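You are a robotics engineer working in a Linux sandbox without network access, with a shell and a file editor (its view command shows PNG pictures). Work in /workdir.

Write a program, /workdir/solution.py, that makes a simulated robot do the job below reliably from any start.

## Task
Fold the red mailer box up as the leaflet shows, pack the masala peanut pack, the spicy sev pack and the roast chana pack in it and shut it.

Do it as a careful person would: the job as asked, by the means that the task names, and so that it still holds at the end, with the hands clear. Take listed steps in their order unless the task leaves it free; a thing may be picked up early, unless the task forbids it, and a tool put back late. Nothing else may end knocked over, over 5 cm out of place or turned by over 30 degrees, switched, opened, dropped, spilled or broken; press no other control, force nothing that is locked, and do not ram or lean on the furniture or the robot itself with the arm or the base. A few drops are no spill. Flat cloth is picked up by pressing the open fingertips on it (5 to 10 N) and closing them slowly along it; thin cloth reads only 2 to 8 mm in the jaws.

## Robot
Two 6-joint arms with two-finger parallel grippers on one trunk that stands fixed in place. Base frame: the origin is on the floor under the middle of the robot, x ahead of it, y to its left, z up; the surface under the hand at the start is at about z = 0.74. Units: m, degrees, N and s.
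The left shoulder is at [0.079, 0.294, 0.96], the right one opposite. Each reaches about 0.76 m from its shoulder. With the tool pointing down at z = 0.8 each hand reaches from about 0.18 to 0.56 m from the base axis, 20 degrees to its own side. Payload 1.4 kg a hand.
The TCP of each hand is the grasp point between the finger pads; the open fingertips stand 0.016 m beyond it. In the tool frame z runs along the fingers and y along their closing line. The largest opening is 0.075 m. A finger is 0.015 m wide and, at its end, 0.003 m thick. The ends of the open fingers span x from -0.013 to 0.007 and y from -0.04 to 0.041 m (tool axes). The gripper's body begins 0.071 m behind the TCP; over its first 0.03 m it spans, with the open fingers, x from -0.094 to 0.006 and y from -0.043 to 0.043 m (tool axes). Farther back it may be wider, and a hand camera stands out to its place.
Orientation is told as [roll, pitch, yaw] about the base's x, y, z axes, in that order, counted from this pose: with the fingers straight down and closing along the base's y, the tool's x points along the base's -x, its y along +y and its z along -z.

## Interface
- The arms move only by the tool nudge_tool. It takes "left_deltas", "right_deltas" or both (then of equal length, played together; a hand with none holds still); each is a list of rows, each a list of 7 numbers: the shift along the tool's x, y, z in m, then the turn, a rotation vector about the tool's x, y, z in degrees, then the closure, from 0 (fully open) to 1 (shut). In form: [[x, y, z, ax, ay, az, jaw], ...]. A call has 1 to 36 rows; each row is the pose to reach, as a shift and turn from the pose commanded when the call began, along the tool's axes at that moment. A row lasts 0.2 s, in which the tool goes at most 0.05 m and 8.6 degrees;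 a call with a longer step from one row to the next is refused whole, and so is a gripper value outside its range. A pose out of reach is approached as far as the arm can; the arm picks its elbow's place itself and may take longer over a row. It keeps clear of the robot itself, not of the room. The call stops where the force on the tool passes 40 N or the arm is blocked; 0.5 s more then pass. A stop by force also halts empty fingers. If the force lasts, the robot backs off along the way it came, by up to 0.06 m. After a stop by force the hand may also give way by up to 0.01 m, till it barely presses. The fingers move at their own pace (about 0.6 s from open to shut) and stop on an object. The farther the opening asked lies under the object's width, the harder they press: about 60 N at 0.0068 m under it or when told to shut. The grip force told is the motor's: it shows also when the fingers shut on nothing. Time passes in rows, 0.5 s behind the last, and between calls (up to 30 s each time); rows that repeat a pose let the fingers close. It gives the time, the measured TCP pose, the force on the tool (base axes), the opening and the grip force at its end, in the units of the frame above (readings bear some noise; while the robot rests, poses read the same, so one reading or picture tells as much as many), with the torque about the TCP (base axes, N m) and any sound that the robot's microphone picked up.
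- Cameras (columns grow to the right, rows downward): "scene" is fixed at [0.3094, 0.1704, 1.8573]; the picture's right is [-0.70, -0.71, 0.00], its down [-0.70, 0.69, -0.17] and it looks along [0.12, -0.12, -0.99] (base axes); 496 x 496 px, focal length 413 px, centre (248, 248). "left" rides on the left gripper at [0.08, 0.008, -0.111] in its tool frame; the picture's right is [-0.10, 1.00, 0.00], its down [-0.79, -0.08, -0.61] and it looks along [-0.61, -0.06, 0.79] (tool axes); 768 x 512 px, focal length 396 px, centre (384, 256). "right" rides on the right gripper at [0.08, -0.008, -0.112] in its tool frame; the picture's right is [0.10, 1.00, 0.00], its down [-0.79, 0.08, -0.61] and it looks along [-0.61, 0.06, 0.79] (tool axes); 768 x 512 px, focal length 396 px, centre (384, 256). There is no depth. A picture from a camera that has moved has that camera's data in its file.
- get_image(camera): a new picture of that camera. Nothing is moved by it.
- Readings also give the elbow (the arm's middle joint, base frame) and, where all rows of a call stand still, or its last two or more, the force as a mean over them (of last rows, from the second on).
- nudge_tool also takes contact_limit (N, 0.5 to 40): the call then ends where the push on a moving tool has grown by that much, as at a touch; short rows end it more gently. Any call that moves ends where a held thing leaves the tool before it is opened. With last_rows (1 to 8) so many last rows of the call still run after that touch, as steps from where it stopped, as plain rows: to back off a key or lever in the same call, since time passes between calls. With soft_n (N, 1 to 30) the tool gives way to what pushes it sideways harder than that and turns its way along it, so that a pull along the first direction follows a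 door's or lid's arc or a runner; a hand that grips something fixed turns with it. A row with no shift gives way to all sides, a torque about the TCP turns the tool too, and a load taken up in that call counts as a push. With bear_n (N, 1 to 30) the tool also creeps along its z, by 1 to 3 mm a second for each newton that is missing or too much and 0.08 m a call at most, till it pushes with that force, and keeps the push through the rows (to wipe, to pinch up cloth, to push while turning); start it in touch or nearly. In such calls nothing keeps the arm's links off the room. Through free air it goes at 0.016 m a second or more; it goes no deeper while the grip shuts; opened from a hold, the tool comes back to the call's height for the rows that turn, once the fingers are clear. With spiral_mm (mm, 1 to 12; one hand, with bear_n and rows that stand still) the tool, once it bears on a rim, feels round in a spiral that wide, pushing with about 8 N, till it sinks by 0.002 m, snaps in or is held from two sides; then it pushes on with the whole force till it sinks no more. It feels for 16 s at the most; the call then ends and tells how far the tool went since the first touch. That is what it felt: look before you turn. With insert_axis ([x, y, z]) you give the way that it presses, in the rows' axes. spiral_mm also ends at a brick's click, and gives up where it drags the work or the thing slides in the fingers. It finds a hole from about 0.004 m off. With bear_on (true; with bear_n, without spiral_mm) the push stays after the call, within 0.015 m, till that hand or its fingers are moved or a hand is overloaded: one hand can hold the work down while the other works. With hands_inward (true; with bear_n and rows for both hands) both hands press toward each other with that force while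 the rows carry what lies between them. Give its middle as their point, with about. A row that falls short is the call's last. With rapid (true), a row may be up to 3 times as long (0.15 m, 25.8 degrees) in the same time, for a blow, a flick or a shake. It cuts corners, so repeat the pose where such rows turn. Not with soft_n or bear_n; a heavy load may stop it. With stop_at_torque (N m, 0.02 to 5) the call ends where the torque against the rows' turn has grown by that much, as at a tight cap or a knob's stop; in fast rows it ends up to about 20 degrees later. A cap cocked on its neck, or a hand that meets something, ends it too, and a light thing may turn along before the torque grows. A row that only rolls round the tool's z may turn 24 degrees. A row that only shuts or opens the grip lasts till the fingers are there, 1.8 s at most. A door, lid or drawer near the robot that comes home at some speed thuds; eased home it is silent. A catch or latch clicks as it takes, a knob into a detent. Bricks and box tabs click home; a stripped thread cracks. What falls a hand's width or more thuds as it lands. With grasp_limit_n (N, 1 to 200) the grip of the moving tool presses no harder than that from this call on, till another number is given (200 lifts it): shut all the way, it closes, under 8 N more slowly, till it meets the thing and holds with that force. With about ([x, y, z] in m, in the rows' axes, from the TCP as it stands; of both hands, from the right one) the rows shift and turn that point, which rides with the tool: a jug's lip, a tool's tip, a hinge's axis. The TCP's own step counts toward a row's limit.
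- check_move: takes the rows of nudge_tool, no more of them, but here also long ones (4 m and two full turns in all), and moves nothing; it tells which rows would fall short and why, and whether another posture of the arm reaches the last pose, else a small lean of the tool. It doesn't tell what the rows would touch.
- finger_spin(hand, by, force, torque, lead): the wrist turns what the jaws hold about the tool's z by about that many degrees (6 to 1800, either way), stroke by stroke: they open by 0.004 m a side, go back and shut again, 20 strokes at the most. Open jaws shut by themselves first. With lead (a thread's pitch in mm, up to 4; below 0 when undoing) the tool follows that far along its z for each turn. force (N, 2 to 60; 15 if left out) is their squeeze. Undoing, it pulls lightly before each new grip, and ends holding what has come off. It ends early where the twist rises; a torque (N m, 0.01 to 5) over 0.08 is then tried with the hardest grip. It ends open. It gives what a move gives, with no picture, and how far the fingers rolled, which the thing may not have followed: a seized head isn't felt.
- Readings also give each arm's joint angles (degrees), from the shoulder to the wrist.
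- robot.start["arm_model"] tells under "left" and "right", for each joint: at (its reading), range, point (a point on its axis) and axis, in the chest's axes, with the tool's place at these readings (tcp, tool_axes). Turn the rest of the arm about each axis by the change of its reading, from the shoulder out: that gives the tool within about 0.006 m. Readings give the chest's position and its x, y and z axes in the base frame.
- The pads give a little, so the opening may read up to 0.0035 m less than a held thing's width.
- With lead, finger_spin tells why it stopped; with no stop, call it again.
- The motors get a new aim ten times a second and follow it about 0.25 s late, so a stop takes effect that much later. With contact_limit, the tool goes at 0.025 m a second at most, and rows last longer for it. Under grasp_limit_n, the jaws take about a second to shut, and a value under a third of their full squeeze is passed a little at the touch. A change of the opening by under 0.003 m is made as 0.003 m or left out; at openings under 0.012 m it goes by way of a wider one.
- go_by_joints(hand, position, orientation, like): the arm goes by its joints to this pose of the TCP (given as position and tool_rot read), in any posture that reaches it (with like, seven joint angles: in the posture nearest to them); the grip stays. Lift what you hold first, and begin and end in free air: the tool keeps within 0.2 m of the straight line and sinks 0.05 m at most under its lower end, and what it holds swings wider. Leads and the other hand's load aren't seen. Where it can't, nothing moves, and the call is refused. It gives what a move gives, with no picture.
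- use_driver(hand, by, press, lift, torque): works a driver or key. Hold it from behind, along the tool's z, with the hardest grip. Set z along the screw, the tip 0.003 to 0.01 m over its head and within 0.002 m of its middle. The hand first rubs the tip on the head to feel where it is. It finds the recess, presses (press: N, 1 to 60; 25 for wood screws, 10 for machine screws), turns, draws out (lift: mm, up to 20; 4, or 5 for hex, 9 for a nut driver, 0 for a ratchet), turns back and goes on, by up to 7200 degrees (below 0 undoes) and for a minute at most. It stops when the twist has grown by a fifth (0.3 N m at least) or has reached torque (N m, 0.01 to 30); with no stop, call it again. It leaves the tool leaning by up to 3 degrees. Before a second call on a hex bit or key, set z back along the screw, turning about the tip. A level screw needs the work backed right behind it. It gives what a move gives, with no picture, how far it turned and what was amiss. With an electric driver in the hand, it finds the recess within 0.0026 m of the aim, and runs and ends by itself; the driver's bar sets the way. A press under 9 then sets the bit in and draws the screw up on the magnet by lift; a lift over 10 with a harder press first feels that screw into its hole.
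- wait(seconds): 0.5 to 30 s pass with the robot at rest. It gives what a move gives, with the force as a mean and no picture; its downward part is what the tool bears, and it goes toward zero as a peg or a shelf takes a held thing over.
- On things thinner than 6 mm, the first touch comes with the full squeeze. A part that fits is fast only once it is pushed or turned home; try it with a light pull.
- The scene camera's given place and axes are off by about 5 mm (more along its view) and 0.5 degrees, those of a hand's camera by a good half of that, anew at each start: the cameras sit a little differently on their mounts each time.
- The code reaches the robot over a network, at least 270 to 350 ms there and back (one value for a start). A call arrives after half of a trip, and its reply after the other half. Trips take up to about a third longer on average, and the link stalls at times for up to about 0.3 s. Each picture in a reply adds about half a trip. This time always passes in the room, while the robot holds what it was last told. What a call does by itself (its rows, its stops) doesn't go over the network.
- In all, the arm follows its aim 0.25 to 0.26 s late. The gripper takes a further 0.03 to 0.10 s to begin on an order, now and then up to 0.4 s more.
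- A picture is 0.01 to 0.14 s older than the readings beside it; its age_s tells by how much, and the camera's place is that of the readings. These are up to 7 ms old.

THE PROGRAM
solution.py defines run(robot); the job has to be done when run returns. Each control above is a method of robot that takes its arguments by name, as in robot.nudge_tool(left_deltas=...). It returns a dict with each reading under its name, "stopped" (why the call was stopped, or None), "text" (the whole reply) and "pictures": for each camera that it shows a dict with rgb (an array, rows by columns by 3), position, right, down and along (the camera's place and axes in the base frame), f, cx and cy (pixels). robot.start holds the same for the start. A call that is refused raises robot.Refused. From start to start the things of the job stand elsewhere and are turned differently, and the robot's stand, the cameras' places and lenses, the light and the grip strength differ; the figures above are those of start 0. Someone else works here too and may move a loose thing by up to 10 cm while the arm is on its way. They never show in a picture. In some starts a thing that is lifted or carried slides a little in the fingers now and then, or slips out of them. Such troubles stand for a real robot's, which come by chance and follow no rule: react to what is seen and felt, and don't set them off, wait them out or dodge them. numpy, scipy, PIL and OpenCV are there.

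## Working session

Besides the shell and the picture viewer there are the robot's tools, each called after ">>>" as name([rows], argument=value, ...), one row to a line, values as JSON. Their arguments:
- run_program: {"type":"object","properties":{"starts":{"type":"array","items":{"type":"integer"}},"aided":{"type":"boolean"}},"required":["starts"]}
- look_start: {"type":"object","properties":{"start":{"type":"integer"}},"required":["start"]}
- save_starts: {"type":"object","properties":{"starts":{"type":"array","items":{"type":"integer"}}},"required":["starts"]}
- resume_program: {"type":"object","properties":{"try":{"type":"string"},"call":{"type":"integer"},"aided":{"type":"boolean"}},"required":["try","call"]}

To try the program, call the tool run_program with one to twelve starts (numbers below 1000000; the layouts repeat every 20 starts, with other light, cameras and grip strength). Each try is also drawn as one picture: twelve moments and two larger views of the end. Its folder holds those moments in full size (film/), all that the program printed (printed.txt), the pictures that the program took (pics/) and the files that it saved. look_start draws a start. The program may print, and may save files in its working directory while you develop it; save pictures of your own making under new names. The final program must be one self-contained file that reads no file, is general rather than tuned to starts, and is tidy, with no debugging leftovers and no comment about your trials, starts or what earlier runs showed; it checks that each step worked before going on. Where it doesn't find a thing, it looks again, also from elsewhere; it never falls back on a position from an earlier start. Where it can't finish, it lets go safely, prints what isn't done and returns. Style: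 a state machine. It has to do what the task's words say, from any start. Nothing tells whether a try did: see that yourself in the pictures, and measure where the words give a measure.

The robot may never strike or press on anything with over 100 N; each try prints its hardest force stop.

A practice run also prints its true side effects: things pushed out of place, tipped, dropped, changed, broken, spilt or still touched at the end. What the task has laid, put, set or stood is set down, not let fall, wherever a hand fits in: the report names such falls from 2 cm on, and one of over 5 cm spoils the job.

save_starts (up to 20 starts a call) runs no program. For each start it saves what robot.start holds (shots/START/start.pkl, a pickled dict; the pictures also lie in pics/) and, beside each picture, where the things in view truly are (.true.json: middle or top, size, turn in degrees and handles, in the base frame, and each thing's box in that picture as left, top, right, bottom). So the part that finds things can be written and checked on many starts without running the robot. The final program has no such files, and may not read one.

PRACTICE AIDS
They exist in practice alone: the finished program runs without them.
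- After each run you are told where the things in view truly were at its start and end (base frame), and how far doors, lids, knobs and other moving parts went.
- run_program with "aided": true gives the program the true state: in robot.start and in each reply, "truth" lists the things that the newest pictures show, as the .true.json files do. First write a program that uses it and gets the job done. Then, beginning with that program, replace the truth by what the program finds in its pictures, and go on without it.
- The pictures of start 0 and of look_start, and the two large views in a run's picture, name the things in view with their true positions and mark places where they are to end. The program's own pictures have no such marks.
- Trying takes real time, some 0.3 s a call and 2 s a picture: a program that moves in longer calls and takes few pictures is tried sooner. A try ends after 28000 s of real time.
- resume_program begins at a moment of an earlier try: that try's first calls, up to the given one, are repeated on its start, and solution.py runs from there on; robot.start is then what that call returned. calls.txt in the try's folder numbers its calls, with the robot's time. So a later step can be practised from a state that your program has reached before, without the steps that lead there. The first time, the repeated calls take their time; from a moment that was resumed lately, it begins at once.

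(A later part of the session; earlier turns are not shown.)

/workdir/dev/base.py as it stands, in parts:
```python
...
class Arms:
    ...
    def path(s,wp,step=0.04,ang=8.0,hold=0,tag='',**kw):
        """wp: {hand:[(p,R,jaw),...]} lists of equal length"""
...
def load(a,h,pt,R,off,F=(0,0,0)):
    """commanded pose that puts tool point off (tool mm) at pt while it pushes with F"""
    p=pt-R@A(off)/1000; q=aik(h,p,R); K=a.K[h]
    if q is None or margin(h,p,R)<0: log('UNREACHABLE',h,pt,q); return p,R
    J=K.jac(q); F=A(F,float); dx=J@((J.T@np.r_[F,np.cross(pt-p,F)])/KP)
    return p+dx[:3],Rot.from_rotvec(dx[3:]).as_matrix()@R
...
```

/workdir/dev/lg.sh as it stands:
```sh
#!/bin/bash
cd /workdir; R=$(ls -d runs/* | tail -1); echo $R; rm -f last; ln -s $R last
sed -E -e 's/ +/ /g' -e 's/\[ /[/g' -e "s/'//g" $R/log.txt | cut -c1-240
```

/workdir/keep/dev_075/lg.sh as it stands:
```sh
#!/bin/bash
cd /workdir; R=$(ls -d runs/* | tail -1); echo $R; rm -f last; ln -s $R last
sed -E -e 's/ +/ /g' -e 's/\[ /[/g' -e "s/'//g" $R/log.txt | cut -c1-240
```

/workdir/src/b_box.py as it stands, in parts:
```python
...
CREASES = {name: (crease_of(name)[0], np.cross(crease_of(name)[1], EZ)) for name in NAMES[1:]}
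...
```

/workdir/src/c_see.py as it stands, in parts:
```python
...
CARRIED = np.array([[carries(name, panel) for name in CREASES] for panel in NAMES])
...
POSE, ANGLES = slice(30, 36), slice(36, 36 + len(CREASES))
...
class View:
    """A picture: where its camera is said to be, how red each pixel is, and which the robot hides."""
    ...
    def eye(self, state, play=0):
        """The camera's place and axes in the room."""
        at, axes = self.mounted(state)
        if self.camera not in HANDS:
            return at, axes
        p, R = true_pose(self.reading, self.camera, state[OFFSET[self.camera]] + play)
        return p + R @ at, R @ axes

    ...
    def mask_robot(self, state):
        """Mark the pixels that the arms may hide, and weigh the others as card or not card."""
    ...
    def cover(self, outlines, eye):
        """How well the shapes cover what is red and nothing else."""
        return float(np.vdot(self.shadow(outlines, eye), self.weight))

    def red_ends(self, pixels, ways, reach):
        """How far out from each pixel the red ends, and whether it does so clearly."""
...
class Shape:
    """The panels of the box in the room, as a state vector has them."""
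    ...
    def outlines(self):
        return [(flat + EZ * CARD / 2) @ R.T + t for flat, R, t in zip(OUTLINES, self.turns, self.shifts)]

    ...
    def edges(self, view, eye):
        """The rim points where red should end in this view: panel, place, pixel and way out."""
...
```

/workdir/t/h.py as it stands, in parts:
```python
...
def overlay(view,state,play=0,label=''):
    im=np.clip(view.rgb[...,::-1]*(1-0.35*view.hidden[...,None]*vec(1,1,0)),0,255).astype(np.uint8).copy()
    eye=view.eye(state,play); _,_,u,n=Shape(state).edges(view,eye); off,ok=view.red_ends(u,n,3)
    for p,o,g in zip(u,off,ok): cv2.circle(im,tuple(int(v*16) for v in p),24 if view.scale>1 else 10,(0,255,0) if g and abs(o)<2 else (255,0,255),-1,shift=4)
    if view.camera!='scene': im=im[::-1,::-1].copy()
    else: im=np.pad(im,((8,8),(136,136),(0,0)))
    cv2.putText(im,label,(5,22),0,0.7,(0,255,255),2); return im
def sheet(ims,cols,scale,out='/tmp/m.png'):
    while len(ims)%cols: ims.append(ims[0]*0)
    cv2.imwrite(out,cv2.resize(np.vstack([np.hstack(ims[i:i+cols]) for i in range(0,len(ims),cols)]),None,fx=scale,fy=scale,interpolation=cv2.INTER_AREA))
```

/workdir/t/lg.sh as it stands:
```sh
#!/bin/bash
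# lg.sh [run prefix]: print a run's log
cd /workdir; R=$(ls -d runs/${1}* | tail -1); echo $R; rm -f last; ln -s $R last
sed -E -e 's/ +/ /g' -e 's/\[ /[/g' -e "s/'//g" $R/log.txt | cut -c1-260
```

>>> run_program(starts=[1,2,3,4], aided=true)

```text
start 1: the program ran to its end; ended at 936 s after 504 calls; force stops 0; side effects: none; picture: runs/083_start1/film.png
truly, at the start (base frame, m): red mailer box middle [0.403, 0.151, 0.741], turned -103.0 degrees; masala peanut pack middle [0.361, -0.157, 0.757], turned -99.0 degrees; red mailer box inside top [0.407, 0.151, 0.743], turned -103.0 degrees; spicy sev pack middle [0.436, -0.165, 0.757], turned -96.0 degrees; roast chana pack middle [0.512, -0.173, 0.757], turned -93.0 degrees; red mailer box right inner wall middle [0.36, -0.041, 0.741], turned to 0.0 degrees (shut 90.0, open 0.0); pack tray middle [0.436, -0.165, 0.747], turned -96.0 degrees; red mailer box right wall top middle [0.367, -0.006, 0.741], turned to 0.0 degrees (shut 90.0, open 0.0); red mailer box front wall middle [0.317, 0.171, 0.741], turned to 0.0 degrees (shut 90.0, open 0.0); red mailer box right front ear middle [0.292, 0.059, 0.741], turned to -0.0 degrees (shut 90.0, open 0.0); red mailer box right outer wall middle [0.375, 0.029, 0.741], turned to -0.0 degrees (shut 90.0, open 0.0); red mailer box right back ear middle [0.463, 0.02, 0.741], turned to 0.0 degrees (shut 90.0, open 0.0); red mailer box left front ear middle [0.343, 0.283, 0.741], turned to -0.0 degrees (shut 90.0, open 0.0); red mailer box back wall middle [0.49, 0.132, 0.741], turned to -0.0 degrees (shut 90.0, open 0.0); red mailer box left outer wall middle [0.431, 0.274, 0.741], turned to -0.0 degrees (shut 90.0, open 0.0); red mailer box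 left wall top middle [0.439, 0.309, 0.741], turned to 0.0 degrees (shut 90.0, open 0.0)
truly, at the end (base frame, m): red mailer box middle [0.376, 0.088, 0.741], turned -71.0 degrees; masala peanut pack middle [0.362, 0.149, 0.752], turned -160.0 degrees; red mailer box inside top [0.38, 0.089, 0.743], turned -71.0 degrees; spicy sev pack middle [0.394, 0.028, 0.752], turned -160.0 degrees; roast chana pack middle [0.387, 0.087, 0.752], turned -154.0 degrees; pack tray middle [0.436, -0.165, 0.747], turned -96.0 degrees; red mailer box left lid wing middle [0.389, 0.202, 0.862], turned to 28.0 degrees (shut 90.0, open 0.0); red mailer box right wall top middle [0.406, 0.002, 0.807], turned to 85.8 degrees (shut 90.0, open 0.0); red mailer box right lid wing middle [0.439, 0.021, 0.863], turned to 86.0 degrees (shut 90.0, open 0.0); red mailer box right front ear middle [0.376, -0.008, 0.773], turned to 89.5 degrees (shut 90.0, open 0.0); red mailer box right outer wall middle [0.407, -0.001, 0.774], turned to 89.6 degrees (shut 90.0, open 0.0); red mailer box right inner wall middle [0.404, 0.006, 0.775], turned to 93.5 degrees (shut 90.0, open 0.0); red mailer box left wall top middle [0.346, 0.173, 0.807], turned to 89.8 degrees (shut 90.0, open 0.0); red mailer box left back ear middle [0.376, 0.183, 0.773], turned to 89.5 degrees (shut 90.0, open 0.0); red mailer box tuck flap middle [0.417, 0.102, 0.934], turned to 55.8 degrees (shut 90.0, open 0.0); red mailer box left outer wall middle [0.345, 0.176, 0.774], turned to 89.6 degrees (shut 90.0, open 0.0)
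truly, parts that move: red mailer box right inner wall turns from 90 (shut) to 0 (open) degrees: 0 at the start, 0 to 108.5 on the way, 93.5 at the end; red mailer box right wall top turns from 90 (shut) to 0 (open) degrees: 0 at the start, 0 to 98.4 on the way, 85.8 at the end; red mailer box front wall turns from 90 (shut) to 0 (open) degrees: 0 at the start, -0.1 to 151.5 on the way, 89.6 at the end; red mailer box right front ear turns from 90 (shut) to 0 (open) degrees: -0 at the start, -43 to 150.5 on the way, 89.5 at the end; red mailer box right outer wall turns from 90 (shut) to 0 (open) degrees: -0 at the start, -0 to 90.4 on the way, 89.6 at the end; red mailer box right back ear turns from 90 (shut) to 0 (open) degrees: 0 at the start, -77.9 to 171.8 on the way, 89.5 at the end; red mailer box left front ear turns from 90 (shut) to 0 (open) degrees: -0 at the start, -43 to 167.6 on the way, 89.5 at the end; red mailer box back wall turns from 90 (shut) to 0 (open) degrees: -0 at the start, -0 to 161.2 on the way, 91.1 at the end
Could not pack the masala peanut pack: stopped in row 5 (right hand): the held thing left the tool; the commanded pose is now the measured one
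Could not shut the lid: the lid does not stay shut
Could not shut the lid: the lid does not stay shut
Could not shut the lid: the lid does not stay shut
Not done: shut the lid

start 2: the program ran to its end; ended at 576 s after 311 calls; force stops 0; side effects: none; picture: runs/083_start2/film.png
truly, at the start (base frame, m): red mailer box middle [0.372, 0.15, 0.741], turned -62.0 degrees; masala peanut pack middle [0.359, -0.179, 0.757], turned -78.0 degrees; red mailer box inside top [0.376, 0.152, 0.743], turned -62.0 degrees; spicy sev pack middle [0.432, -0.159, 0.757], turned -75.0 degrees; roast chana pack middle [0.506, -0.14, 0.757], turned -72.0 degrees; pack tray middle [0.432, -0.159, 0.747], turned -75.0 degrees; red mailer box front wall middle [0.294, 0.109, 0.741], turned to 0.0 degrees (shut 90.0, open 0.0); red mailer box right front ear middle [0.348, 0.008, 0.741], turned to -0.0 degrees (shut 90.0, open 0.0); red mailer box left front ear middle [0.241, 0.211, 0.741], turned to -0.0 degrees (shut 90.0, open 0.0); red mailer box right inner wall middle [0.464, -0.024, 0.741], turned to 0.0 degrees (shut 90.0, open 0.0); red mailer box right outer wall middle [0.431, 0.039, 0.741], turned to -0.0 degrees (shut 90.0, open 0.0); red mailer box left outer wall middle [0.314, 0.262, 0.741], turned to -0.0 degrees (shut 90.0, open 0.0); red mailer box back wall middle [0.451, 0.192, 0.741], turned to -0.0 degrees (shut 90.0, open 0.0); red mailer box right wall top middle [0.448, 0.007, 0.741], turned to 0.0 degrees (shut 90.0, open 0.0); red mailer box left wall top middle [0.297, 0.293, 0.741], turned to 0.0 degrees (shut 90.0, open 0.0); red mailer box right back ear middle [0.504, 0.089, 0.741], turned to 0.0 degrees (shut 90.0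, open 0.0)
truly, at the end (base frame, m): red mailer box middle [0.411, 0.178, 0.741], turned -81.0 degrees; red mailer box inside top [0.414, 0.178, 0.743], turned -81.0 degrees; spicy sev pack middle [0.432, -0.159, 0.757], turned -75.0 degrees; roast chana pack middle [0.506, -0.14, 0.757], turned -72.0 degrees; red mailer box left inner wall middle [0.387, 0.322, 0.79], turned to 57.3 degrees (shut 90.0, open 0.0); red mailer box left back ear middle [0.431, 0.275, 0.776], turned to 83.7 degrees (shut 90.0, open 0.0); red mailer box left front ear middle [0.363, 0.263, 0.774], turned to 84.3 degrees (shut 90.0, open 0.0); red mailer box left lid wing middle [0.497, 0.299, 0.845], turned to 0.2 degrees (shut 90.0, open 0.0); red mailer box right front ear middle [0.358, 0.056, 0.772], turned to -31.4 degrees (shut 90.0, open 0.0); red mailer box left outer wall middle [0.39, 0.301, 0.748], turned to 12.1 degrees (shut 90.0, open 0.0); red mailer box left wall top middle [0.385, 0.334, 0.758], turned to 47.2 degrees (shut 90.0, open 0.0); red mailer box front wall middle [0.353, 0.168, 0.774], turned to 86.5 degrees (shut 90.0, open 0.0); red mailer box lid middle [0.514, 0.195, 0.845], turned to -37.5 degrees (shut 90.0, open 0.0); red mailer box back wall middle [0.471, 0.187, 0.774], turned to 82.1 degrees (shut 90.0, open 0.0); red mailer box right outer wall middle [0.431, 0.053, 0.742], turned to 0.5 degrees (shut 90.0, open 0.0); red mailer box right wall top middle [0.437, 0.018, 0.742], turned to 1.2 degrees (shut 90.0, open 0.0)
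truly, parts that move: red mailer box front wall turns from 90 (shut) to 0 (open) degrees: 0 at the start, 0 to 160.9 on the way, 86.5 at the end; red mailer box right front ear turns from 90 (shut) to 0 (open) degrees: -0 at the start, -76.8 to 0.2 on the way, -31.4 at the end; red mailer box left front ear turns from 90 (shut) to 0 (open) degrees: -0 at the start, -76.8 to 163.6 on the way, 84.3 at the end; red mailer box right inner wall turns from 90 (shut) to 0 (open) degrees: 0 at the start, 0 to 1.6 on the way, 1.4 at the end; red mailer box right outer wall turns from 90 (shut) to 0 (open) degrees: -0 at the start, -0 to 8.6 on the way, 0.5 at the end; red mailer box left outer wall turns from 90 (shut) to 0 (open) degrees: -0 at the start, -0.3 to 90.4 on the way, 12.1 at the end; red mailer box back wall turns from 90 (shut) to 0 (open) degrees: -0 at the start, -0 to 160 on the way, 82.1 at the end; red mailer box right wall top turns from 90 (shut) to 0 (open) degrees: 0 at the start, 0 to 2.3 on the way, 1.2 at the end
Could not close the left side: the tabs of the left side have not clicked
Could not close the left side: the tabs of the left side have not clicked
Could not close the left side: the tabs of the left side have not clicked
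Not done: close the left side, close the right side, fold the right wing, fold the left wing and the tuck flap, pack the masala peanut pack, pack the spicy sev pack, pack the roast chana pack, shut the lid

start 3: the program ran to its end; ended at 646 s after 371 calls; force stops 0; side effects: none; picture: runs/083_start3/film.png
truly, at the start (base frame, m): red mailer box middle [0.425, 0.205, 0.741], turned -116.0 degrees; masala peanut pack middle [0.392, -0.229, 0.757], turned -66.0 degrees; red mailer box inside top [0.429, 0.204, 0.743], turned -116.0 degrees; spicy sev pack middle [0.46, -0.194, 0.757], turned -63.0 degrees; roast chana pack middle [0.527, -0.16, 0.757], turned -60.0 degrees; red mailer box right front ear middle [0.297, 0.139, 0.741], turned to -0.0 degrees (shut 90.0, open 0.0); red mailer box right wall top middle [0.356, 0.059, 0.741], turned to 0.0 degrees (shut 90.0, open 0.0); red mailer box right inner wall middle [0.341, 0.027, 0.741], turned to 0.0 degrees (shut 90.0, open 0.0); red mailer box right outer wall middle [0.371, 0.092, 0.741], turned to -0.0 degrees (shut 90.0, open 0.0); red mailer box front wall middle [0.345, 0.244, 0.741], turned to 0.0 degrees (shut 90.0, open 0.0); red mailer box right back ear middle [0.455, 0.064, 0.741], turned to 0.0 degrees (shut 90.0, open 0.0); red mailer box back wall middle [0.506, 0.167, 0.741], turned to -0.0 degrees (shut 90.0, open 0.0); red mailer box left front ear middle [0.396, 0.347, 0.741], turned to -0.0 degrees (shut 90.0, open 0.0); red mailer box right lid wing middle [0.539, 0.034, 0.741], turned to 0.0 degrees (shut 90.0, open 0.0); pack tray middle [0.46, -0.194, 0.747], turned -63.0 degrees; red mailer box left outer wall middle [0.48, 0.319, 0.741], turned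 to -0.0 degrees (shut 90.0, open 0.0)
truly, at the end (base frame, m): red mailer box middle [0.41, 0.183, 0.741], turned -79.0 degrees; masala peanut pack middle [0.392, -0.229, 0.757], turned -66.0 degrees; red mailer box inside top [0.414, 0.184, 0.743], turned -79.0 degrees; spicy sev pack middle [0.46, -0.194, 0.757], turned -63.0 degrees; roast chana pack middle [0.527, -0.16, 0.757], turned -60.0 degrees; red mailer box left inner wall middle [0.382, 0.326, 0.791], turned to 57.3 degrees (shut 90.0, open 0.0); red mailer box left front ear middle [0.359, 0.268, 0.774], turned to 84.3 degrees (shut 90.0, open 0.0); red mailer box left back ear middle [0.425, 0.28, 0.774], turned to 84.6 degrees (shut 90.0, open 0.0); red mailer box left lid wing middle [0.483, 0.305, 0.849], turned to 0.4 degrees (shut 90.0, open 0.0); red mailer box right front ear middle [0.363, 0.059, 0.772], turned to -24.3 degrees (shut 90.0, open 0.0); red mailer box left outer wall middle [0.386, 0.306, 0.749], turned to 13.1 degrees (shut 90.0, open 0.0); red mailer box left wall top middle [0.38, 0.339, 0.759], turned to 46.7 degrees (shut 90.0, open 0.0); red mailer box lid middle [0.503, 0.201, 0.849], turned to -34.9 degrees (shut 90.0, open 0.0); red mailer box front wall middle [0.352, 0.172, 0.774], turned to 86.0 degrees (shut 90.0, open 0.0); red mailer box back wall middle [0.467, 0.194, 0.774], turned to 86.2 degrees (shut 90.0, open 0.0); red mailer box right outer wall middle [0.434, 0.06, 0.742], turned to 0.6 degrees (shut 90.0, open 0.0)
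truly, parts that move: red mailer box right front ear turns from 90 (shut) to 0 (open) degrees: -0 at the start, -42.6 to 0.1 on the way, -24.3 at the end; red mailer box right wall top turns from 90 (shut) to 0 (open) degrees: 0 at the start, 0 to 2.3 on the way, 1.2 at the end; red mailer box right inner wall turns from 90 (shut) to 0 (open) degrees: 0 at the start, 0 to 1.6 on the way, 1.6 at the end; red mailer box right outer wall turns from 90 (shut) to 0 (open) degrees: -0 at the start, -0 to 8.1 on the way, 0.6 at the end; red mailer box front wall turns from 90 (shut) to 0 (open) degrees: 0 at the start, -0.1 to 151.1 on the way, 86 at the end; red mailer box right back ear turns from 90 (shut) to 0 (open) degrees: 0 at the start, -76.4 to 0.3 on the way, -41.4 at the end; red mailer box back wall turns from 90 (shut) to 0 (open) degrees: -0 at the start, -0 to 160.7 on the way, 86.2 at the end; red mailer box left front ear turns from 90 (shut) to 0 (open) degrees: -0 at the start, -42.6 to 163.9 on the way, 84.3 at the end
Could not close the left side: the tabs of the left side have not clicked
Could not close the left side: the tabs of the left side have not clicked
Could not close the left side: the tabs of the left side have not clicked
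Not done: close the left side, close the right side, fold the right wing, fold the left wing and the tuck flap, pack the masala peanut pack, pack the spicy sev pack, pack the roast chana pack, shut the lid

start 4: the program ran to its end; ended at 243 s after 127 calls; force stops 0; side effects: none; picture: runs/083_start4/film.png
truly, at the start (base frame, m): red mailer box middle [0.435, 0.221, 0.741], turned -56.0 degrees; masala peanut pack middle [0.404, -0.216, 0.757], turned -70.0 degrees; red mailer box inside top [0.438, 0.223, 0.743], turned -56.0 degrees; spicy sev pack middle [0.474, -0.187, 0.757], turned -67.0 degrees; roast chana pack middle [0.544, -0.157, 0.757], turned -64.0 degrees; red mailer box front wall middle [0.361, 0.171, 0.741], turned to 0.0 degrees (shut 90.0, open 0.0); red mailer box left front ear middle [0.298, 0.267, 0.741], turned to -0.0 degrees (shut 90.0, open 0.0); red mailer box right front ear middle [0.426, 0.077, 0.741], turned to -0.0 degrees (shut 90.0, open 0.0); red mailer box left outer wall middle [0.364, 0.326, 0.741], turned to -0.0 degrees (shut 90.0, open 0.0); red mailer box right outer wall middle [0.505, 0.117, 0.741], turned to -0.0 degrees (shut 90.0, open 0.0); red mailer box left wall top middle [0.344, 0.355, 0.741], turned to 0.0 degrees (shut 90.0, open 0.0); red mailer box back wall middle [0.508, 0.271, 0.741], turned to -0.0 degrees (shut 90.0, open 0.0); red mailer box right wall top middle [0.525, 0.087, 0.741], turned to 0.0 degrees (shut 90.0, open 0.0); red mailer box left back ear middle [0.443, 0.365, 0.741], turned to 0.0 degrees (shut 90.0, open 0.0); red mailer box left inner wall middle [0.324, 0.385, 0.741], turned to 0.0 degrees (shut 90.0, open 0.0); red mailer box right back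 ear middle [0.572, 0.175, 0.741], turned to 0.0 degrees (shut 90.0, open 0.0)
truly, at the end (base frame, m): red mailer box middle [0.419, 0.132, 0.741], turned -2.0 degrees; masala peanut pack middle [0.404, -0.216, 0.757], turned -70.0 degrees; red mailer box inside top [0.419, 0.136, 0.743], turned -2.0 degrees; spicy sev pack middle [0.474, -0.187, 0.757], turned -67.0 degrees; roast chana pack middle [0.544, -0.157, 0.757], turned -64.0 degrees; red mailer box tuck flap middle [0.423, 0.269, 0.921], turned to -0.7 degrees (shut 90.0, open 0.0); pack tray middle [0.474, -0.187, 0.747], turned -67.0 degrees; red mailer box lid middle [0.422, 0.222, 0.852], turned to -32.0 degrees (shut 90.0, open 0.0); red mailer box left lid wing middle [0.316, 0.226, 0.852], turned to 0.6 degrees (shut 90.0, open 0.0); red mailer box right lid wing middle [0.528, 0.219, 0.852], turned to 0.1 degrees (shut 90.0, open 0.0); red mailer box left back ear middle [0.313, 0.211, 0.772], turned to -41.6 degrees (shut 90.0, open 0.0); red mailer box back wall middle [0.421, 0.19, 0.774], turned to 87.8 degrees (shut 90.0, open 0.0); red mailer box right back ear middle [0.53, 0.203, 0.772], turned to -41.6 degrees (shut 90.0, open 0.0); red mailer box left front ear middle [0.302, 0.063, 0.769], turned to -14.1 degrees (shut 90.0, open 0.0); red mailer box front wall middle [0.416, 0.065, 0.772], turned to 69.6 degrees (shut 90.0, open 0.0); red mailer box right front ear middle [0.53, 0.055, 0.769], turned to -14.1 degrees (shut 90.0, open 0.0)
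truly, parts that move: red mailer box front wall turns from 90 (shut) to 0 (open) degrees: 0 at the start, 0 to 149.2 on the way, 69.6 at the end; red mailer box left front ear turns from 90 (shut) to 0 (open) degrees: -0 at the start, -35 to 0.1 on the way, -14.1 at the end; red mailer box right front ear turns from 90 (shut) to 0 (open) degrees: -0 at the start, -35 to 0.1 on the way, -14.1 at the end; red mailer box left outer wall turns from 90 (shut) to 0 (open) degrees: -0 at the start, -0 to 1 on the way, 0 at the end; red mailer box right outer wall turns from 90 (shut) to 0 (open) degrees: -0 at the start, -0 to 0.6 on the way, 0.2 at the end; red mailer box left wall top turns from 90 (shut) to 0 (open) degrees: 0 at the start, 0 to 0 on the way, -0 at the end; red mailer box back wall turns from 90 (shut) to 0 (open) degrees: -0 at the start, -0 to 160 on the way, 87.8 at the end; red mailer box right wall top turns from 90 (shut) to 0 (open) degrees: 0 at the start, 0 to 0 on the way, 0 at the end
Could not fold the back wall: stopped in row 3 (right hand): the arm was blocked (forearm on something outside); the commanded pose is now the measured one
Could not fold the back wall: the box does not look as it should
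Could not fold the back wall: the box does not look as it should
Not done: fold the back wall, turn the box, close the left side, close the right side, fold the right wing, fold the left wing and the tuck flap, pack the masala peanut pack, pack the spicy sev pack, pack the roast chana pack, shut the lid
```

```bash
cd /workdir; python t/sum.py 83
```

```text
##### 083_start1
<0 #0> 
 L #6 survey:131 l 0.97 [407 144 -15] d[3.5 -7.5 -2.1] 

 L #10 survey:131 l 0.98 [416 147 -15] d[12.7 -3.8 -1.8] 

 L #12 survey:131 l 0.96 [415 148 -15] d[11.8 -2.8 -1.6] 
<1 #25> <2 #65> <3 #86> <4 #110> <5 #137> <6 #150> <7 #216> 
 L #262 inspect:80/close_side:460 slr 0.78 [378 184 -2] d[8.9 -4.9 -0.3] 
<8 #262> 
 L #264 hover:88/hold_side:350 s 0.86 [378 184 -2] d[9.4 -5.2 -0.3] 
<9 #291> 
 m #295 lean:104/steady_box:537 r at[-27 -117 -3] e[-41 -26 -68] w0

 L #308 fold_left_flaps:545 ls 0.39 0.79 [398 43 32] d[-0.7 -5.5 -2.4] lid-27 Lw88~20

 L #319 inspect:80/fold_left_flaps:549 slr 0.83 [398 59 28] d[2.6 -7.1 -0.8] lid-27 tuck45~4 Lw74(40)~13
<10 #319> 
  TROUBLE stopped in row 5 (right hand): the held thing left the tool; the commanded pose is now the measured one

 L #338 inspect:80/back_off:664 slr 0.82 [397 60 28] d[2.4 -5.9 -1. ] tuck44 Lw67(40)~7
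<10 #338> 
 L #349 hover:88/stow:592 s 0.59 0.60 [397 60 28] d[1.9 -5.6 -0.5] Lw67(40)~7
<11 #354> 
 L #365 hover:88/stow:592 s 0.59 0.59 [397 61 28] d[2.4 -5.2 -0.6] Lw67~7
<12 #370> 
 L #372 hover:88/make_room:602 s 0.53 0.53 [399 59 28] d[2.1 -5.2 0.2] Lw67~7 Rw91(80)

 L #386 hover:88/stow:592 s 0.49 0.49 [399 59 28] d[1.8 -5. 0.1] Lw67(40)~7 Rw91(80)
<13 #391> 
 L #395 inspect:80/shut:638 slr 0.81 [399 58 27] d[2.4 -5.7 -0.5] Lw63(40)~6 Rw90(80)

 L #397 hover:88/steady_box:535 s 0.65 [399 58 27] d[2.3 -6.1 -0.6] Lw63~6 Rw90(80)

 m #399 lean:104/steady_box:537 r at[-30 -116 -3] e[-43 -24 -67] w0

 m #403 shut:645 l at[-16 3 111] e[24 -7 13] w60

 m #404 shut:646 l at[-12 -5 95] e[36 -15 20] w60

 m #405 shut:647 l at[17 -1 107] e[23 -11 34] w75

 m #406 shut:648 l at[16 3 102] e[22 -7 31] w75

 L #412 inspect:80/shut:652 slr 0.54 0.90 [364 69 24] d[1.9 -5.4 -1.4] lid-1(-4) tuck49 Lw63(30)~6 Lt82(91)

  TROUBLE the lid does not stay shut

 L #422 inspect:80/back_off:664 slr 0.93 [364 69 24] d[1.7 -5. -1.4] Lw63(30)~6 Lt82(91)
<13 #422> 
 L #426 inspect:80/shut:638 slr 0.90 [364 69 24] d[1.7 -5. -1.4] Lw63(30)~6 Lt82(91)

 L #428 hover:88/hold_side:350 s 0.61 [375 73 23] d[12.3 -1. -1.5] tilt10.0 tuck49(76) Lw63(30)~6 Lt82(91) Li98(88)

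 L #433 carry:118/hold_side:353 sr 0.86 [416 66 27] d[1. -6.5 -0.6] tuck49(59) Lw63(21)~6 Lt82(91) Li98(89)

 L #441 inspect:80/steady_box:534 slr 0.88 [419 70 25] d[3.3 -5.6 -0.9] Lw63(28)~6 Lt82(90) Li98(90)

 L #443 hover:88/steady_box:535 s 0.88 [420 71 25] d[3.8 -5.3 -0.9] Lw63~6 Lt82(90) Li98(90)

 m #445 lean:104/steady_box:537 r at[-26 -116 -3] e[-41 -24 -68] w0

 m #449 shut:645 l at[-12 2 113] e[27 -8 14] w60

 m #450 shut:646 l at[-11 -3 98] e[36 -13 23] w60

 m #451 shut:647 l at[16 0 105] e[21 -10 32] w75

 m #452 shut:648 l at[15 4 100] e[20 -6 29] w75

 L #458 inspect:80/shut:652 slr 0.51 0.87 [381 74 24] d[3.1 -4.8 -1.3] lid-1(-4) tuck53 Lw63(28)~6 Lt82(91)

  TROUBLE the lid does not stay shut

 L #468 inspect:80/back_off:664 slr 0.88 [381 74 24] d[3.1 -4.8 -1.2] Lw63(28)~6 Lt82(91) Li98(89)
<13 #468> 
 L #472 inspect:80/shut:638 slr 0.88 [381 74 24] d[3.1 -4.9 -1.3] Lw62(28)~6 Lt82(91) Li98(89)

 L #474 hover:88/hold_side:350 s 0.68 [392 78 24] d[13. -0.8 -1.3] tilt9.0 tuck53(81) Lw62(28)~6 Lt82(91) Li98(89)

 L #479 carry:118/hold_side:353 sr 0.85 [418 69 28] d[1.7 -6.4 -0.8] tuck53(63) Lw62(21)~6 Lt82(91) Li98(90)

 L #487 inspect:80/steady_box:534 slr 0.84 [421 75 25] d[3.2 -5.5 -1. ] Lw63(28)~5 Lt82(90) Li98(90)

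 L #489 hover:88/steady_box:535 s 0.83 [421 75 25] d[3.4 -5.4 -1.1] Lw63~5 Lt82(90) Li98(90)

 m #491 lean:104/steady_box:537 r at[-27 -118 -3] e[-41 -26 -69] w0

 m #495 shut:645 l at[-12 6 107] e[28 -4 10] w60

 m #496 shut:646 l at[-14 1 93] e[35 -9 20] w60

 m #497 shut:647 l at[18 2 105] e[24 -8 32] w75

 m #498 shut:648 l at[17 5 101] e[24 -5 30] w75

 L #504 inspect:80/shut:652 slr 0.36 0.84 [380 83 18] d[3.9 -5.4 -0.6] lid-2 tuck81(56)~15 Lw63(28)~5 Lt82(90) Li98(90)

  TROUBLE the lid does not stay shut

 END

 t934 real1332 calls504 off [0.3 -1.4 1.5 -3.3 0.4 -1.1] [-2.3 1. -0.4 2.3 -2.4 -1.2]

##### 083_start2
<0 #0> 
 L #6 survey:131 l 0.98 [372 158 28] d[-0.1 8.4 0. ] 
<1 #25> <2 #41> <3 #62> <4 #87> <5 #115> <6 #128> 
  TROUBLE the tabs of the left side have not clicked

 L #214 inspect:80/back_off:664 slr 0.83 [406 190 12] d[4.5 5.2 -0.3] front86 back86 Lfe83(90)~25 Lbe94(90)~21 Lo-0(90) Lt0(70) Li0(109) Rfe-22
<6 #214> 
 L #216 hover:88/hold_front:338 s 0.80 [407 191 11] d[4.8 5.9 -0.5] Lfe82~25 Lbe94~21 Lo-0(90) Lt0(70) Li0(109) Rfe-22(-29)

 m #231 roll_side:418/close_side:453 l at[4 90 24] e[-4 24 13] w32

  TROUBLE the tabs of the left side have not clicked

 L #249 inspect:80/back_off:664 slr 0.83 [413 184 10] d[4. 4.2 0.1] front86 back87 Lfe82(84)~4 Lbe92(84)~8 Lo-0(13) Lt0(56) Li0(66) Rfe-22
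<6 #249> 
  TROUBLE the tabs of the left side have not clicked

 END

 t576 real905 calls311 off [-1. 0.2 -0.1 -0.1 -0.9 1.4] [0.9 -0.4 0.1 -1.5 1.8 2.6]

##### 083_start3
<0 #0> <1 #25> <2 #65> <3 #86> <4 #110> <5 #138> <6 #151> 
  TROUBLE the tabs of the left side have not clicked

 L #237 inspect:80/back_off:664 slr 0.79 [407 186 12] d[-0.6 -3.5 0.3] front87 back85 Lfe82(90)~25 Lbe77(90)~15 Lo-0(90) Lt0(69) Li0(109)
<6 #237> 
 L #239 hover:88/hold_front:338 s 0.75 [407 187 12] d[-0.7 -3.3 0.2] Lfe82~25 Lbe77~15 Lt0(69) Li0(109)

  TROUBLE the tabs of the left side have not clicked

 L #309 inspect:80/back_off:664 slr 0.83 [407 183 12] d[-0.7 -3. -0.4] front87 back85 Lfe83~4 Lbe83~5 Lo-0(13) Lt0(47) Li0(58)
<6 #309> 
  TROUBLE the tabs of the left side have not clicked

 END

 t646 real1048 calls371 off [0.1 -0.4 0.4 -0. -0.8 -0.1] [0.7 -0.1 -0.1 0.3 2. -3. ]

##### 083_start4
<0 #0> 
 L #8 survey:131 l 0.98 [428 216 34] d[-7.4 -5.4 -0.3] 

 L #12 survey:131 l 0.99 [427 218 34] d[-8.5 -2.6 -0.1] 

 L #17 survey:131 r 0.99 [423 217 32] d[-12.5 -3.5 -1.8] 

 L #19 survey:131 r 0.99 [422 218 32] d[-12.8 -3.2 -1.5] 

 L #21 survey:131 r 0.96 [423 216 33] d[-11.9 -4.6 -0.7] 

 L #25 survey:136 slr 0.97 [426 217 33] d[-9.2 -3.6 -0.6] 
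<1 #25> 
 L #33 shove:151/place_blank:161 sl 0.96 [402 132 70] d[-9.5 -4.5 -0.5] 

 L #41 shove:151/place_blank:161 sl 0.91 [403 117 86] d[-10.4 -4.4 -0.2] 
<2 #41> 
 L #52 prop_lid:247 ls 0.92 [403 113 86] d[-10.3 -2.5 -0.7] lid3 tuck-1

 L #62 inspect:80/prop_lid:256 slr 0.92 [402 112 86] d[-11.1 -3.7 -0.9] back15 lid5
<3 #62> 
 L #64 hover:88/scoop_front:267 s 0.87 [402 113 86] d[-11. -3.2 -0.9] 

 L #86 inspect:80/fold_front:290 slr 0.91 [401 112 86] d[-11.6 -5.3 -1. ] tilt14.0 front86 Lfe-23(-20) Rfe-23(-20)
<4 #86> 
 L #89 hover:88/fold_back:296 s 0.94 [402 112 86] d[-11.4 -5.1 -0.9] tilt14.0 

 L #96 fold_back:301 sl 0.90 [401 112 86] d[-11.7 -3. -1. ] front61 Lfe-15(-9)~10 Rfe-12(-9)

  ! 107 fold_back:308 {stopped: stopped in row 3 (right hand): the arm was blocked (forearm on something outside); the commanded pose is now the measured one, stops so far

 m #107 fold_back:308 r at[9 -26 7] e[28 -28 7] w0

  TROUBLE stopped in row 3 (right hand): the arm was blocked (forearm on something outside); the commanded pose is now the measured one

  ! 108 back_off:659 {stops so far: 1}

  ! 109 back_off:660 {stops so far: 1}

  ! 110 back_off:663 {stops so far: 1}

  ! 111 back_off:659 {stops so far: 1}

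  ! 112 back_off:660 {stops so far: 1}

  ! 113 back_off:663 {stops so far: 1}

  ! 114 park:76/inspect:79 {stops so far: 1}

 L #117 inspect:80/back_off:664 slr 0.23 0.32 [401 112 86] d[-17.7 -20. -2. ] front61(70) back14(88) lid4(-32) Lfe-15~10 Lbe0(-42) Rfe-12 Rbe-0(-42)

  ! 118 back_off:659 {stops so far: 1}

  ! 119 back_off:660 {stops so far: 1}

  ! 120 back_off:663 {stops so far: 1}

  ! 121 back_off:659 {stops so far: 1}

  ! 122 back_off:660 {stops so far: 1}

  ! 123 back_off:663 {stops so far: 1}

  ! 124 park:76/inspect:79 {stops so far: 1}

 L #127 inspect:80/back_off:664 slr 0.24 0.29 [401 112 86] d[-17.7 -20. -2. ] front61(70) back14(88) lid4(-32) Lfe-15~10 Lbe0(-42) Rfe-12 Rbe-0(-42)

 END

 t241 real291 calls127 off [-0.1 0.2 0.3 2.1 -1.5 2.5] [-0.5 0.9 0.1 3.9 -0.4 -2.7]
```

```bash
cd /workdir; ls runs/083_start4/film | tr '\n' ' '; t/lg.sh 083_start4 | sed -n '/#96/,/#108/p' | cut -c1-330; grep -E "^ *(10[5-9])[ :.]" runs/083_start4/calls.txt | cut -c1-200; t/lg.sh 083_start1 | sed -n '/== 9/,/#296/p'
```

```text
00_0s.png 01_13s.png 02_43s.png 03_58s.png 04_76s.png 05_92s.png 06_118s.png 07_135s.png 08_169s.png 09_189s.png 10_226s.png 11_243s.png L #96 fold_back:301 sl 0.90 [401 112 86] d[-11.7 -3. -1. ] front61 Lfe-15(-9)~10 Rfe-12(-9)
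m #97 fold_back:303 l at[228 21 14] e[1 1 -1] w75
m #98 raise_lid:233/fold_back:304 l at[-3 19 176] e[0 -1 0] w75
m #99 fold_back:305 l at[240 21 162] e[-1 1 0] w75
m #100 fold_back:306 l at[103 21 36] e[0 1 -1] w0
m #101 drive:182/overfold:194 l at[25 27 46] e[-4 7 1] w0
m #102 overfold:196/fold_back:307 l at[16 28 42] e[-2 8 -5] w0
m #103 overfold:196/fold_back:307 l at[10 29 35] e[-1 9 -4] w0
m #104 overfold:196/fold_back:307 l at[6 30 29] e[0 10 -2] w0
m #105 overfold:196/fold_back:307 l at[3 34 18] e[0 14 -7] w0
m #106 overfold:199/fold_back:307 l at[130 21 83] e[0 1 0] w0
 ! 107 fold_back:308 {stopped: stopped in row 3 (right hand): the arm was blocked (forearm on something outside); the commanded pose is now the measured one, stops so far: 1, stopped in row 3 (right hand): the arm was blocked (forearm on something outside); th
m #107 fold_back:308 r at[9 -26 7] e[28 -28 7] w0
 TROUBLE stopped in row 3 (right hand): the arm was blocked (forearm on something outside); the commanded pose is now the measured one
 ! 108 back_off:659 {stops so far: 1}
 ! 109 back_off:660 {stops so far: 1}
j #109 back_off:660 l (15,) w15.0
 ! 110 back_off:663 {stops so far: 1}
m #110 back_off:663 l at[166 44 197] e[0 3 -3] w15
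 ! 111 back_off:659 {stops so far: 1}
 ! 112 back_off:660 {stops so far: 1}
j #112 back_off:660 r (15,) w15.0
 ! 113 back_off:663 {stops so far: 1}
m #113 back_off:663 r at[8 -14 205] e[3 -5 5] w15
 ! 114 park:76/inspect:79 {stops so far: 1}
s #114 park:76/inspect:79 l at[325 35 206] e[-2 1 1] w75
s #114 park:76/inspect:79 r at[-331 48 207] e[1 0 2] w75
L #117 inspect:80/back_off:664 slr 0.23 0.32 [401 112 86] d[-17.7 -20. -2. ] front61(70) back14(88) lid4(-32) Lfe-15~10 Lbe0(-42) Rfe-12 Rbe-0(-42)
 ! 118 back_off:659 {stops so far: 1}
 ! 119 back_off:660 {stops so far: 1}
j #119 back_off:660 l (75.0,) w75.0
 ! 120 back_off:663 {stops so far: 1}
m #120 back_off:663 l at[344 45 249] e[0 -1 -1] w75
 ! 121 back_off:659 {stops so far: 1}
 ! 122 back_off:660 {stops so far: 1}
j #122 back_off:660 r (75.0,) w74.8
 ! 123 back_off:663 {stops so far: 1}
m #123 back_off:663 r at[-353 59 245] e[1 0 -2] w75
 ! 124 park:76/inspect:79 {stops so far: 1}
s #124 park:76/inspect:79 l at[328 32 203] e[2 -2 -2] w75
s #124 park:76/inspect:79 r at[-331 48 207] e[0 0 2] w75
L #127 inspect:80/back_off:664 slr 0.24 0.29 [401 112 86] d[-17.7 -20. -2. ] front61(70) back14(88) lid4(-32) Lfe-15~10 Lbe0(-42) Rfe-12 Rbe-0(-42)
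END
t241 real291 calls127 off [-0.1 0.2 0.3 2.1 -1.5 2.5] [-0.5 0.9 0.1 3.9 -0.4 -2.7]
105 209.9 s nudge_tool
106 213.6 s nudge_tool
107 215.5 s nudge_tool
108 216.6 s go_by_joints
109 217.8 s nudge_tool
== 9 fold the left wing and the tuck flap #291 t552 real865
s #292 hover:87/steady_box:535 r at[12 -123 109] e[-3 2 -1] w0
L #293 hover:88/steady_box:535 s 0.93 [405 73 27] d[1.9 -4.5 -0.9] 
m #294 steady_box:536/fold_left_flaps:541 r at[13 -90 65] e[-2 0 1] w0
m #295 lean:104/steady_box:537 r at[-27 -117 -3] e[-41 -26 -68] w0
s #296 wring:472/fold_wing:492 l at[96 181 117] e[1 1 1] w52
```

```bash
cd /workdir; cat > t/lk.py <<'E'
"""lk.py RUN N..: overlays of the looks that end at these call numbers"""
exec(open('/workdir/t/h.py').read())
def load_view(run,n,cam,reading,off=0):
    f=f'{run}/pics/{n+off:03d}_{cam}'
    pic=json.load(open(f+'.json')); pic['rgb']=cv2.imread(f+'.png')[...,::-1]
    return View(cam,pic,reading)
def looks_of(run):
    run=sorted(glob.glob(f'/workdir/runs/{run}*'))[-1]; L=pickle.load(open(run+'/data.pkl','rb'))['looks']
    have={os.path.basename(f)[:-4] for f in glob.glob(run+'/pics/*.png')}
    off=max(range(0,200),key=lambda o:sum(f'{n+o:03d}_{c}' in have for l in L for n,c,_ in l['views']))
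    return run,L,off
def views_of(run,l,off):
    V=[load_view(run,n,c,r,off) for n,c,r in l['views']]
    for v in V: v.mask_robot(l['prior'])
    return V
if __name__=='__main__':
    run,L,off=looks_of(sys.argv[1]); ims=[]
    for n in map(int,sys.argv[2:]):
        l=[l for l in L if l['views'][-1][0]==n][-1]
        ims+=[overlay(v,l['state'],label=str(n)) for v in views_of(run,l,off)]
    sheet(ims,3,0.6)
E
python t/lk.py 083_start1 319 308
```

```text
(no output)
```

View /tmp/m.png

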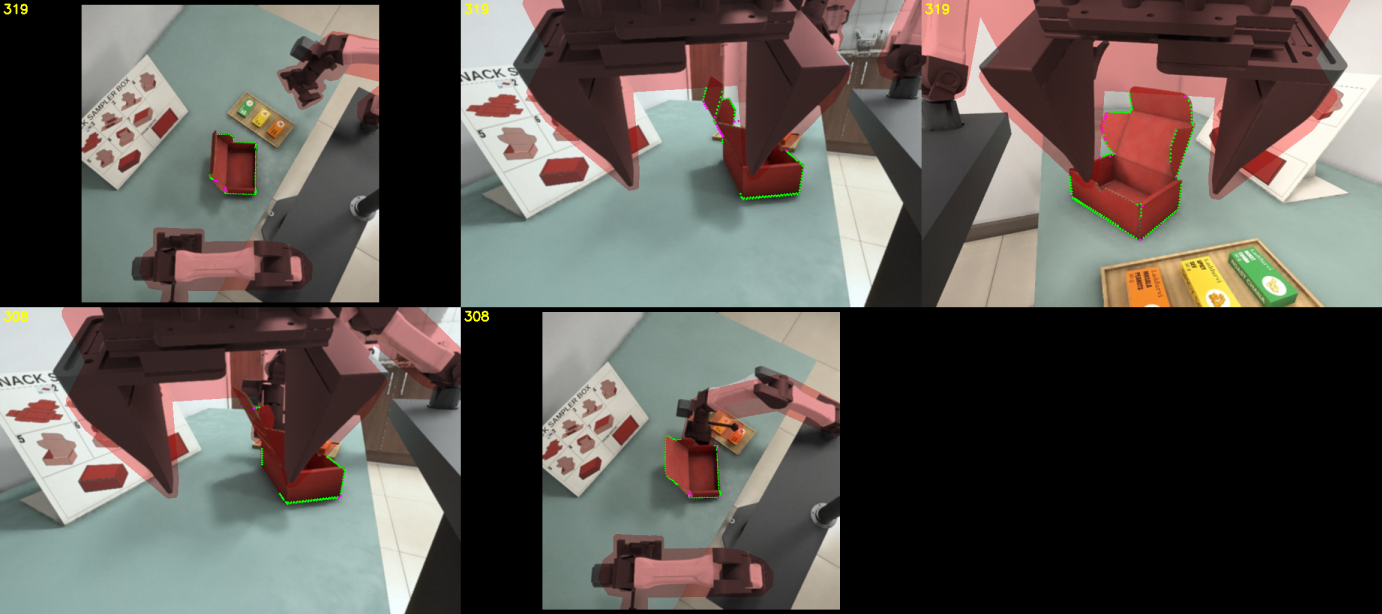

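```bash
cd /workdir; cat > /tmp/a.py <<'E'
exec(open('/workdir/t/lk.py').read().split("if __name__")[0])
def prof(run,n,name,rng):
    run,L,off=looks_of(run); l=[l for l in L if l['views'][-1][0]==n][-1]; V=views_of(run,l,off); k=ANGLES.start+list(CREASES).index(name)
    print(n,name,'truth',l['truth'][0].get(name),list(rng))
    for v in V:
        r=[];e=[]
        for a in rng:
            s=l['state'].copy(); s[k]=a; sh=Shape(s); eye=v.eye(s); r.append(v.cover(sh.outlines(),eye))
            p,_,u,w=sh.edges(v,eye); m=CARRIED[p][:,k-ANGLES.start]; o,ok=v.red_ends(u[m],w[m],4) if m.any() else (np.zeros(0),np.zeros(0,bool)); g=int((ok&(abs(o)<2.5)).sum()); e.append(f'{g}/{m.sum()}')
        print('  ',v.camera,(np.array(r)-max(r)).round().astype(int),' '.join(e))
prof('083_start1',319,'left wing',range(0,121,10)); prof('083_start1',308,'left wing',range(0,121,10)); prof('083_start1',319,'right wing',range(0,121,10))
prof('081',290,'left wing',range(0,121,10)); prof('081',301,'left wing',range(0,121,10));prof('081',148,'left back ear',range(-40,121,20))
E
python /tmp/a.py
```

```text
319 left wing truth 39.8 [0, 10, 20, 30, 40, 50, 60, 70, 80, 90, 100, 110, 120]
   scene [-326 -268 -181  -92    0  -33  -93  -93  -93  -93  -93  -93  -93] 2/20 2/19 3/13 7/12 2/2 3/3 1/9 5/9 4/4 3/3 4/8 4/16 3/16
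   left [-11 -10  -7   0  -1  -2  -4  -7  -7  -9 -10 -11 -11] 0/0 3/7 4/12 6/11 3/3 0/2 0/2 0/2 0/2 0/1 0/1 0/2 0/2
   right [-19  -3  -3   0  -6  -6  -6  -6  -6 -19 -34 -52 -75] 6/23 10/23 16/23 17/19 17/18 17/18 17/19 17/22 12/22 11/22 11/23 6/22 3/9
308 left wing truth None [0, 10, 20, 30, 40, 50, 60, 70, 80, 90, 100, 110, 120]
   left [0 0 0 0 0 0 0 0 0 0 0 0 0] 0/0 0/0 0/0 0/0 0/0 0/0 0/0 0/0 0/0 0/0 0/0 0/0 0/0
   scene [-354 -298 -216 -106  -17    0  -41  -41  -41  -41  -41  -41  -41] 1/19 2/19 2/13 5/12 2/2 4/4 7/17 7/8 4/4 2/2 6/11 6/16 6/16
319 right wing truth 91.0 [0, 10, 20, 30, 40, 50, 60, 70, 80, 90, 100, 110, 120]
   scene [-301 -323 -350 -335 -320 -299 -241 -175 -112  -27    0  -72 -136] 1/21 1/21 1/21 0/20 1/19 1/19 1/19 2/19 6/18 15/16 6/9 0/1 0/2
   left [-45 -45 -40 -35 -25 -17 -10  -6  -1  -4   0  -1  -2] 0/0 0/0 2/6 2/8 2/9 2/11 2/12 3/13 12/14 13/13 13/13 10/13 12/19
   right [-173 -169 -153 -122  -88  -55  -16    0    0    0    0    0    0] 1/16 1/18 1/23 1/23 2/23 0/11 5/5 16/16 16/28 26/27 16/17 16/17 16/17
290 left wing truth 82.7 [0, 10, 20, 30, 40, 50, 60, 70, 80, 90, 100, 110, 120]
   left [-30  -6  -1  -1  -1   0   0   0   0   0   0   0   0] 0/5 12/13 9/14 10/26 11/23 11/13 11/11 11/11 11/11 10/10 10/10 10/10 10/10
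   scene [-539 -528 -502 -451 -394 -325 -228 -139  -45    0    0    0    0] 0/22 0/22 1/21 1/21 1/20 2/19 2/10 3/3 5/5 17/17 5/5 2/2 16/16
301 left wing truth 82.6 [0, 10, 20, 30, 40, 50, 60, 70, 80, 90, 100, 110, 120]
   scene [-478 -451 -437 -398 -342 -273 -191 -102  -44    0    0    0    0] 0/22 0/21 0/21 1/21 1/20 1/14 2/5 3/3 6/6 16/16 5/5 3/3 5/5
   left [-50 -30 -30 -30 -26 -18  -9  -1   0  -3  -6  -3  -7] 0/0 0/0 9/14 10/26 10/19 10/14 10/14 10/14 14/14 14/14 13/15 11/16 12/17
   right [ -2  -3 -11 -18 -22 -27 -24 -22  -8   0  -5 -25 -45] 11/22 18/23 8/23 9/23 9/23 8/23 10/23 11/23 22/22 15/22 11/22 10/22 2/12
148 left back ear truth 84.7 [-40, -20, 0, 20, 40, 60, 80, 100, 120]
   left [-96 -86 -85   0   0   0   0   0  -1] 0/10 0/9 1/5 0/3 9/24 9/19 9/9 9/9 10/10
   scene [ -69 -132 -136  -62  -35  -20   -8    0    0] 0/0 0/4 0/7 0/3 2/4 1/1 2/2 3/3 6/6
```

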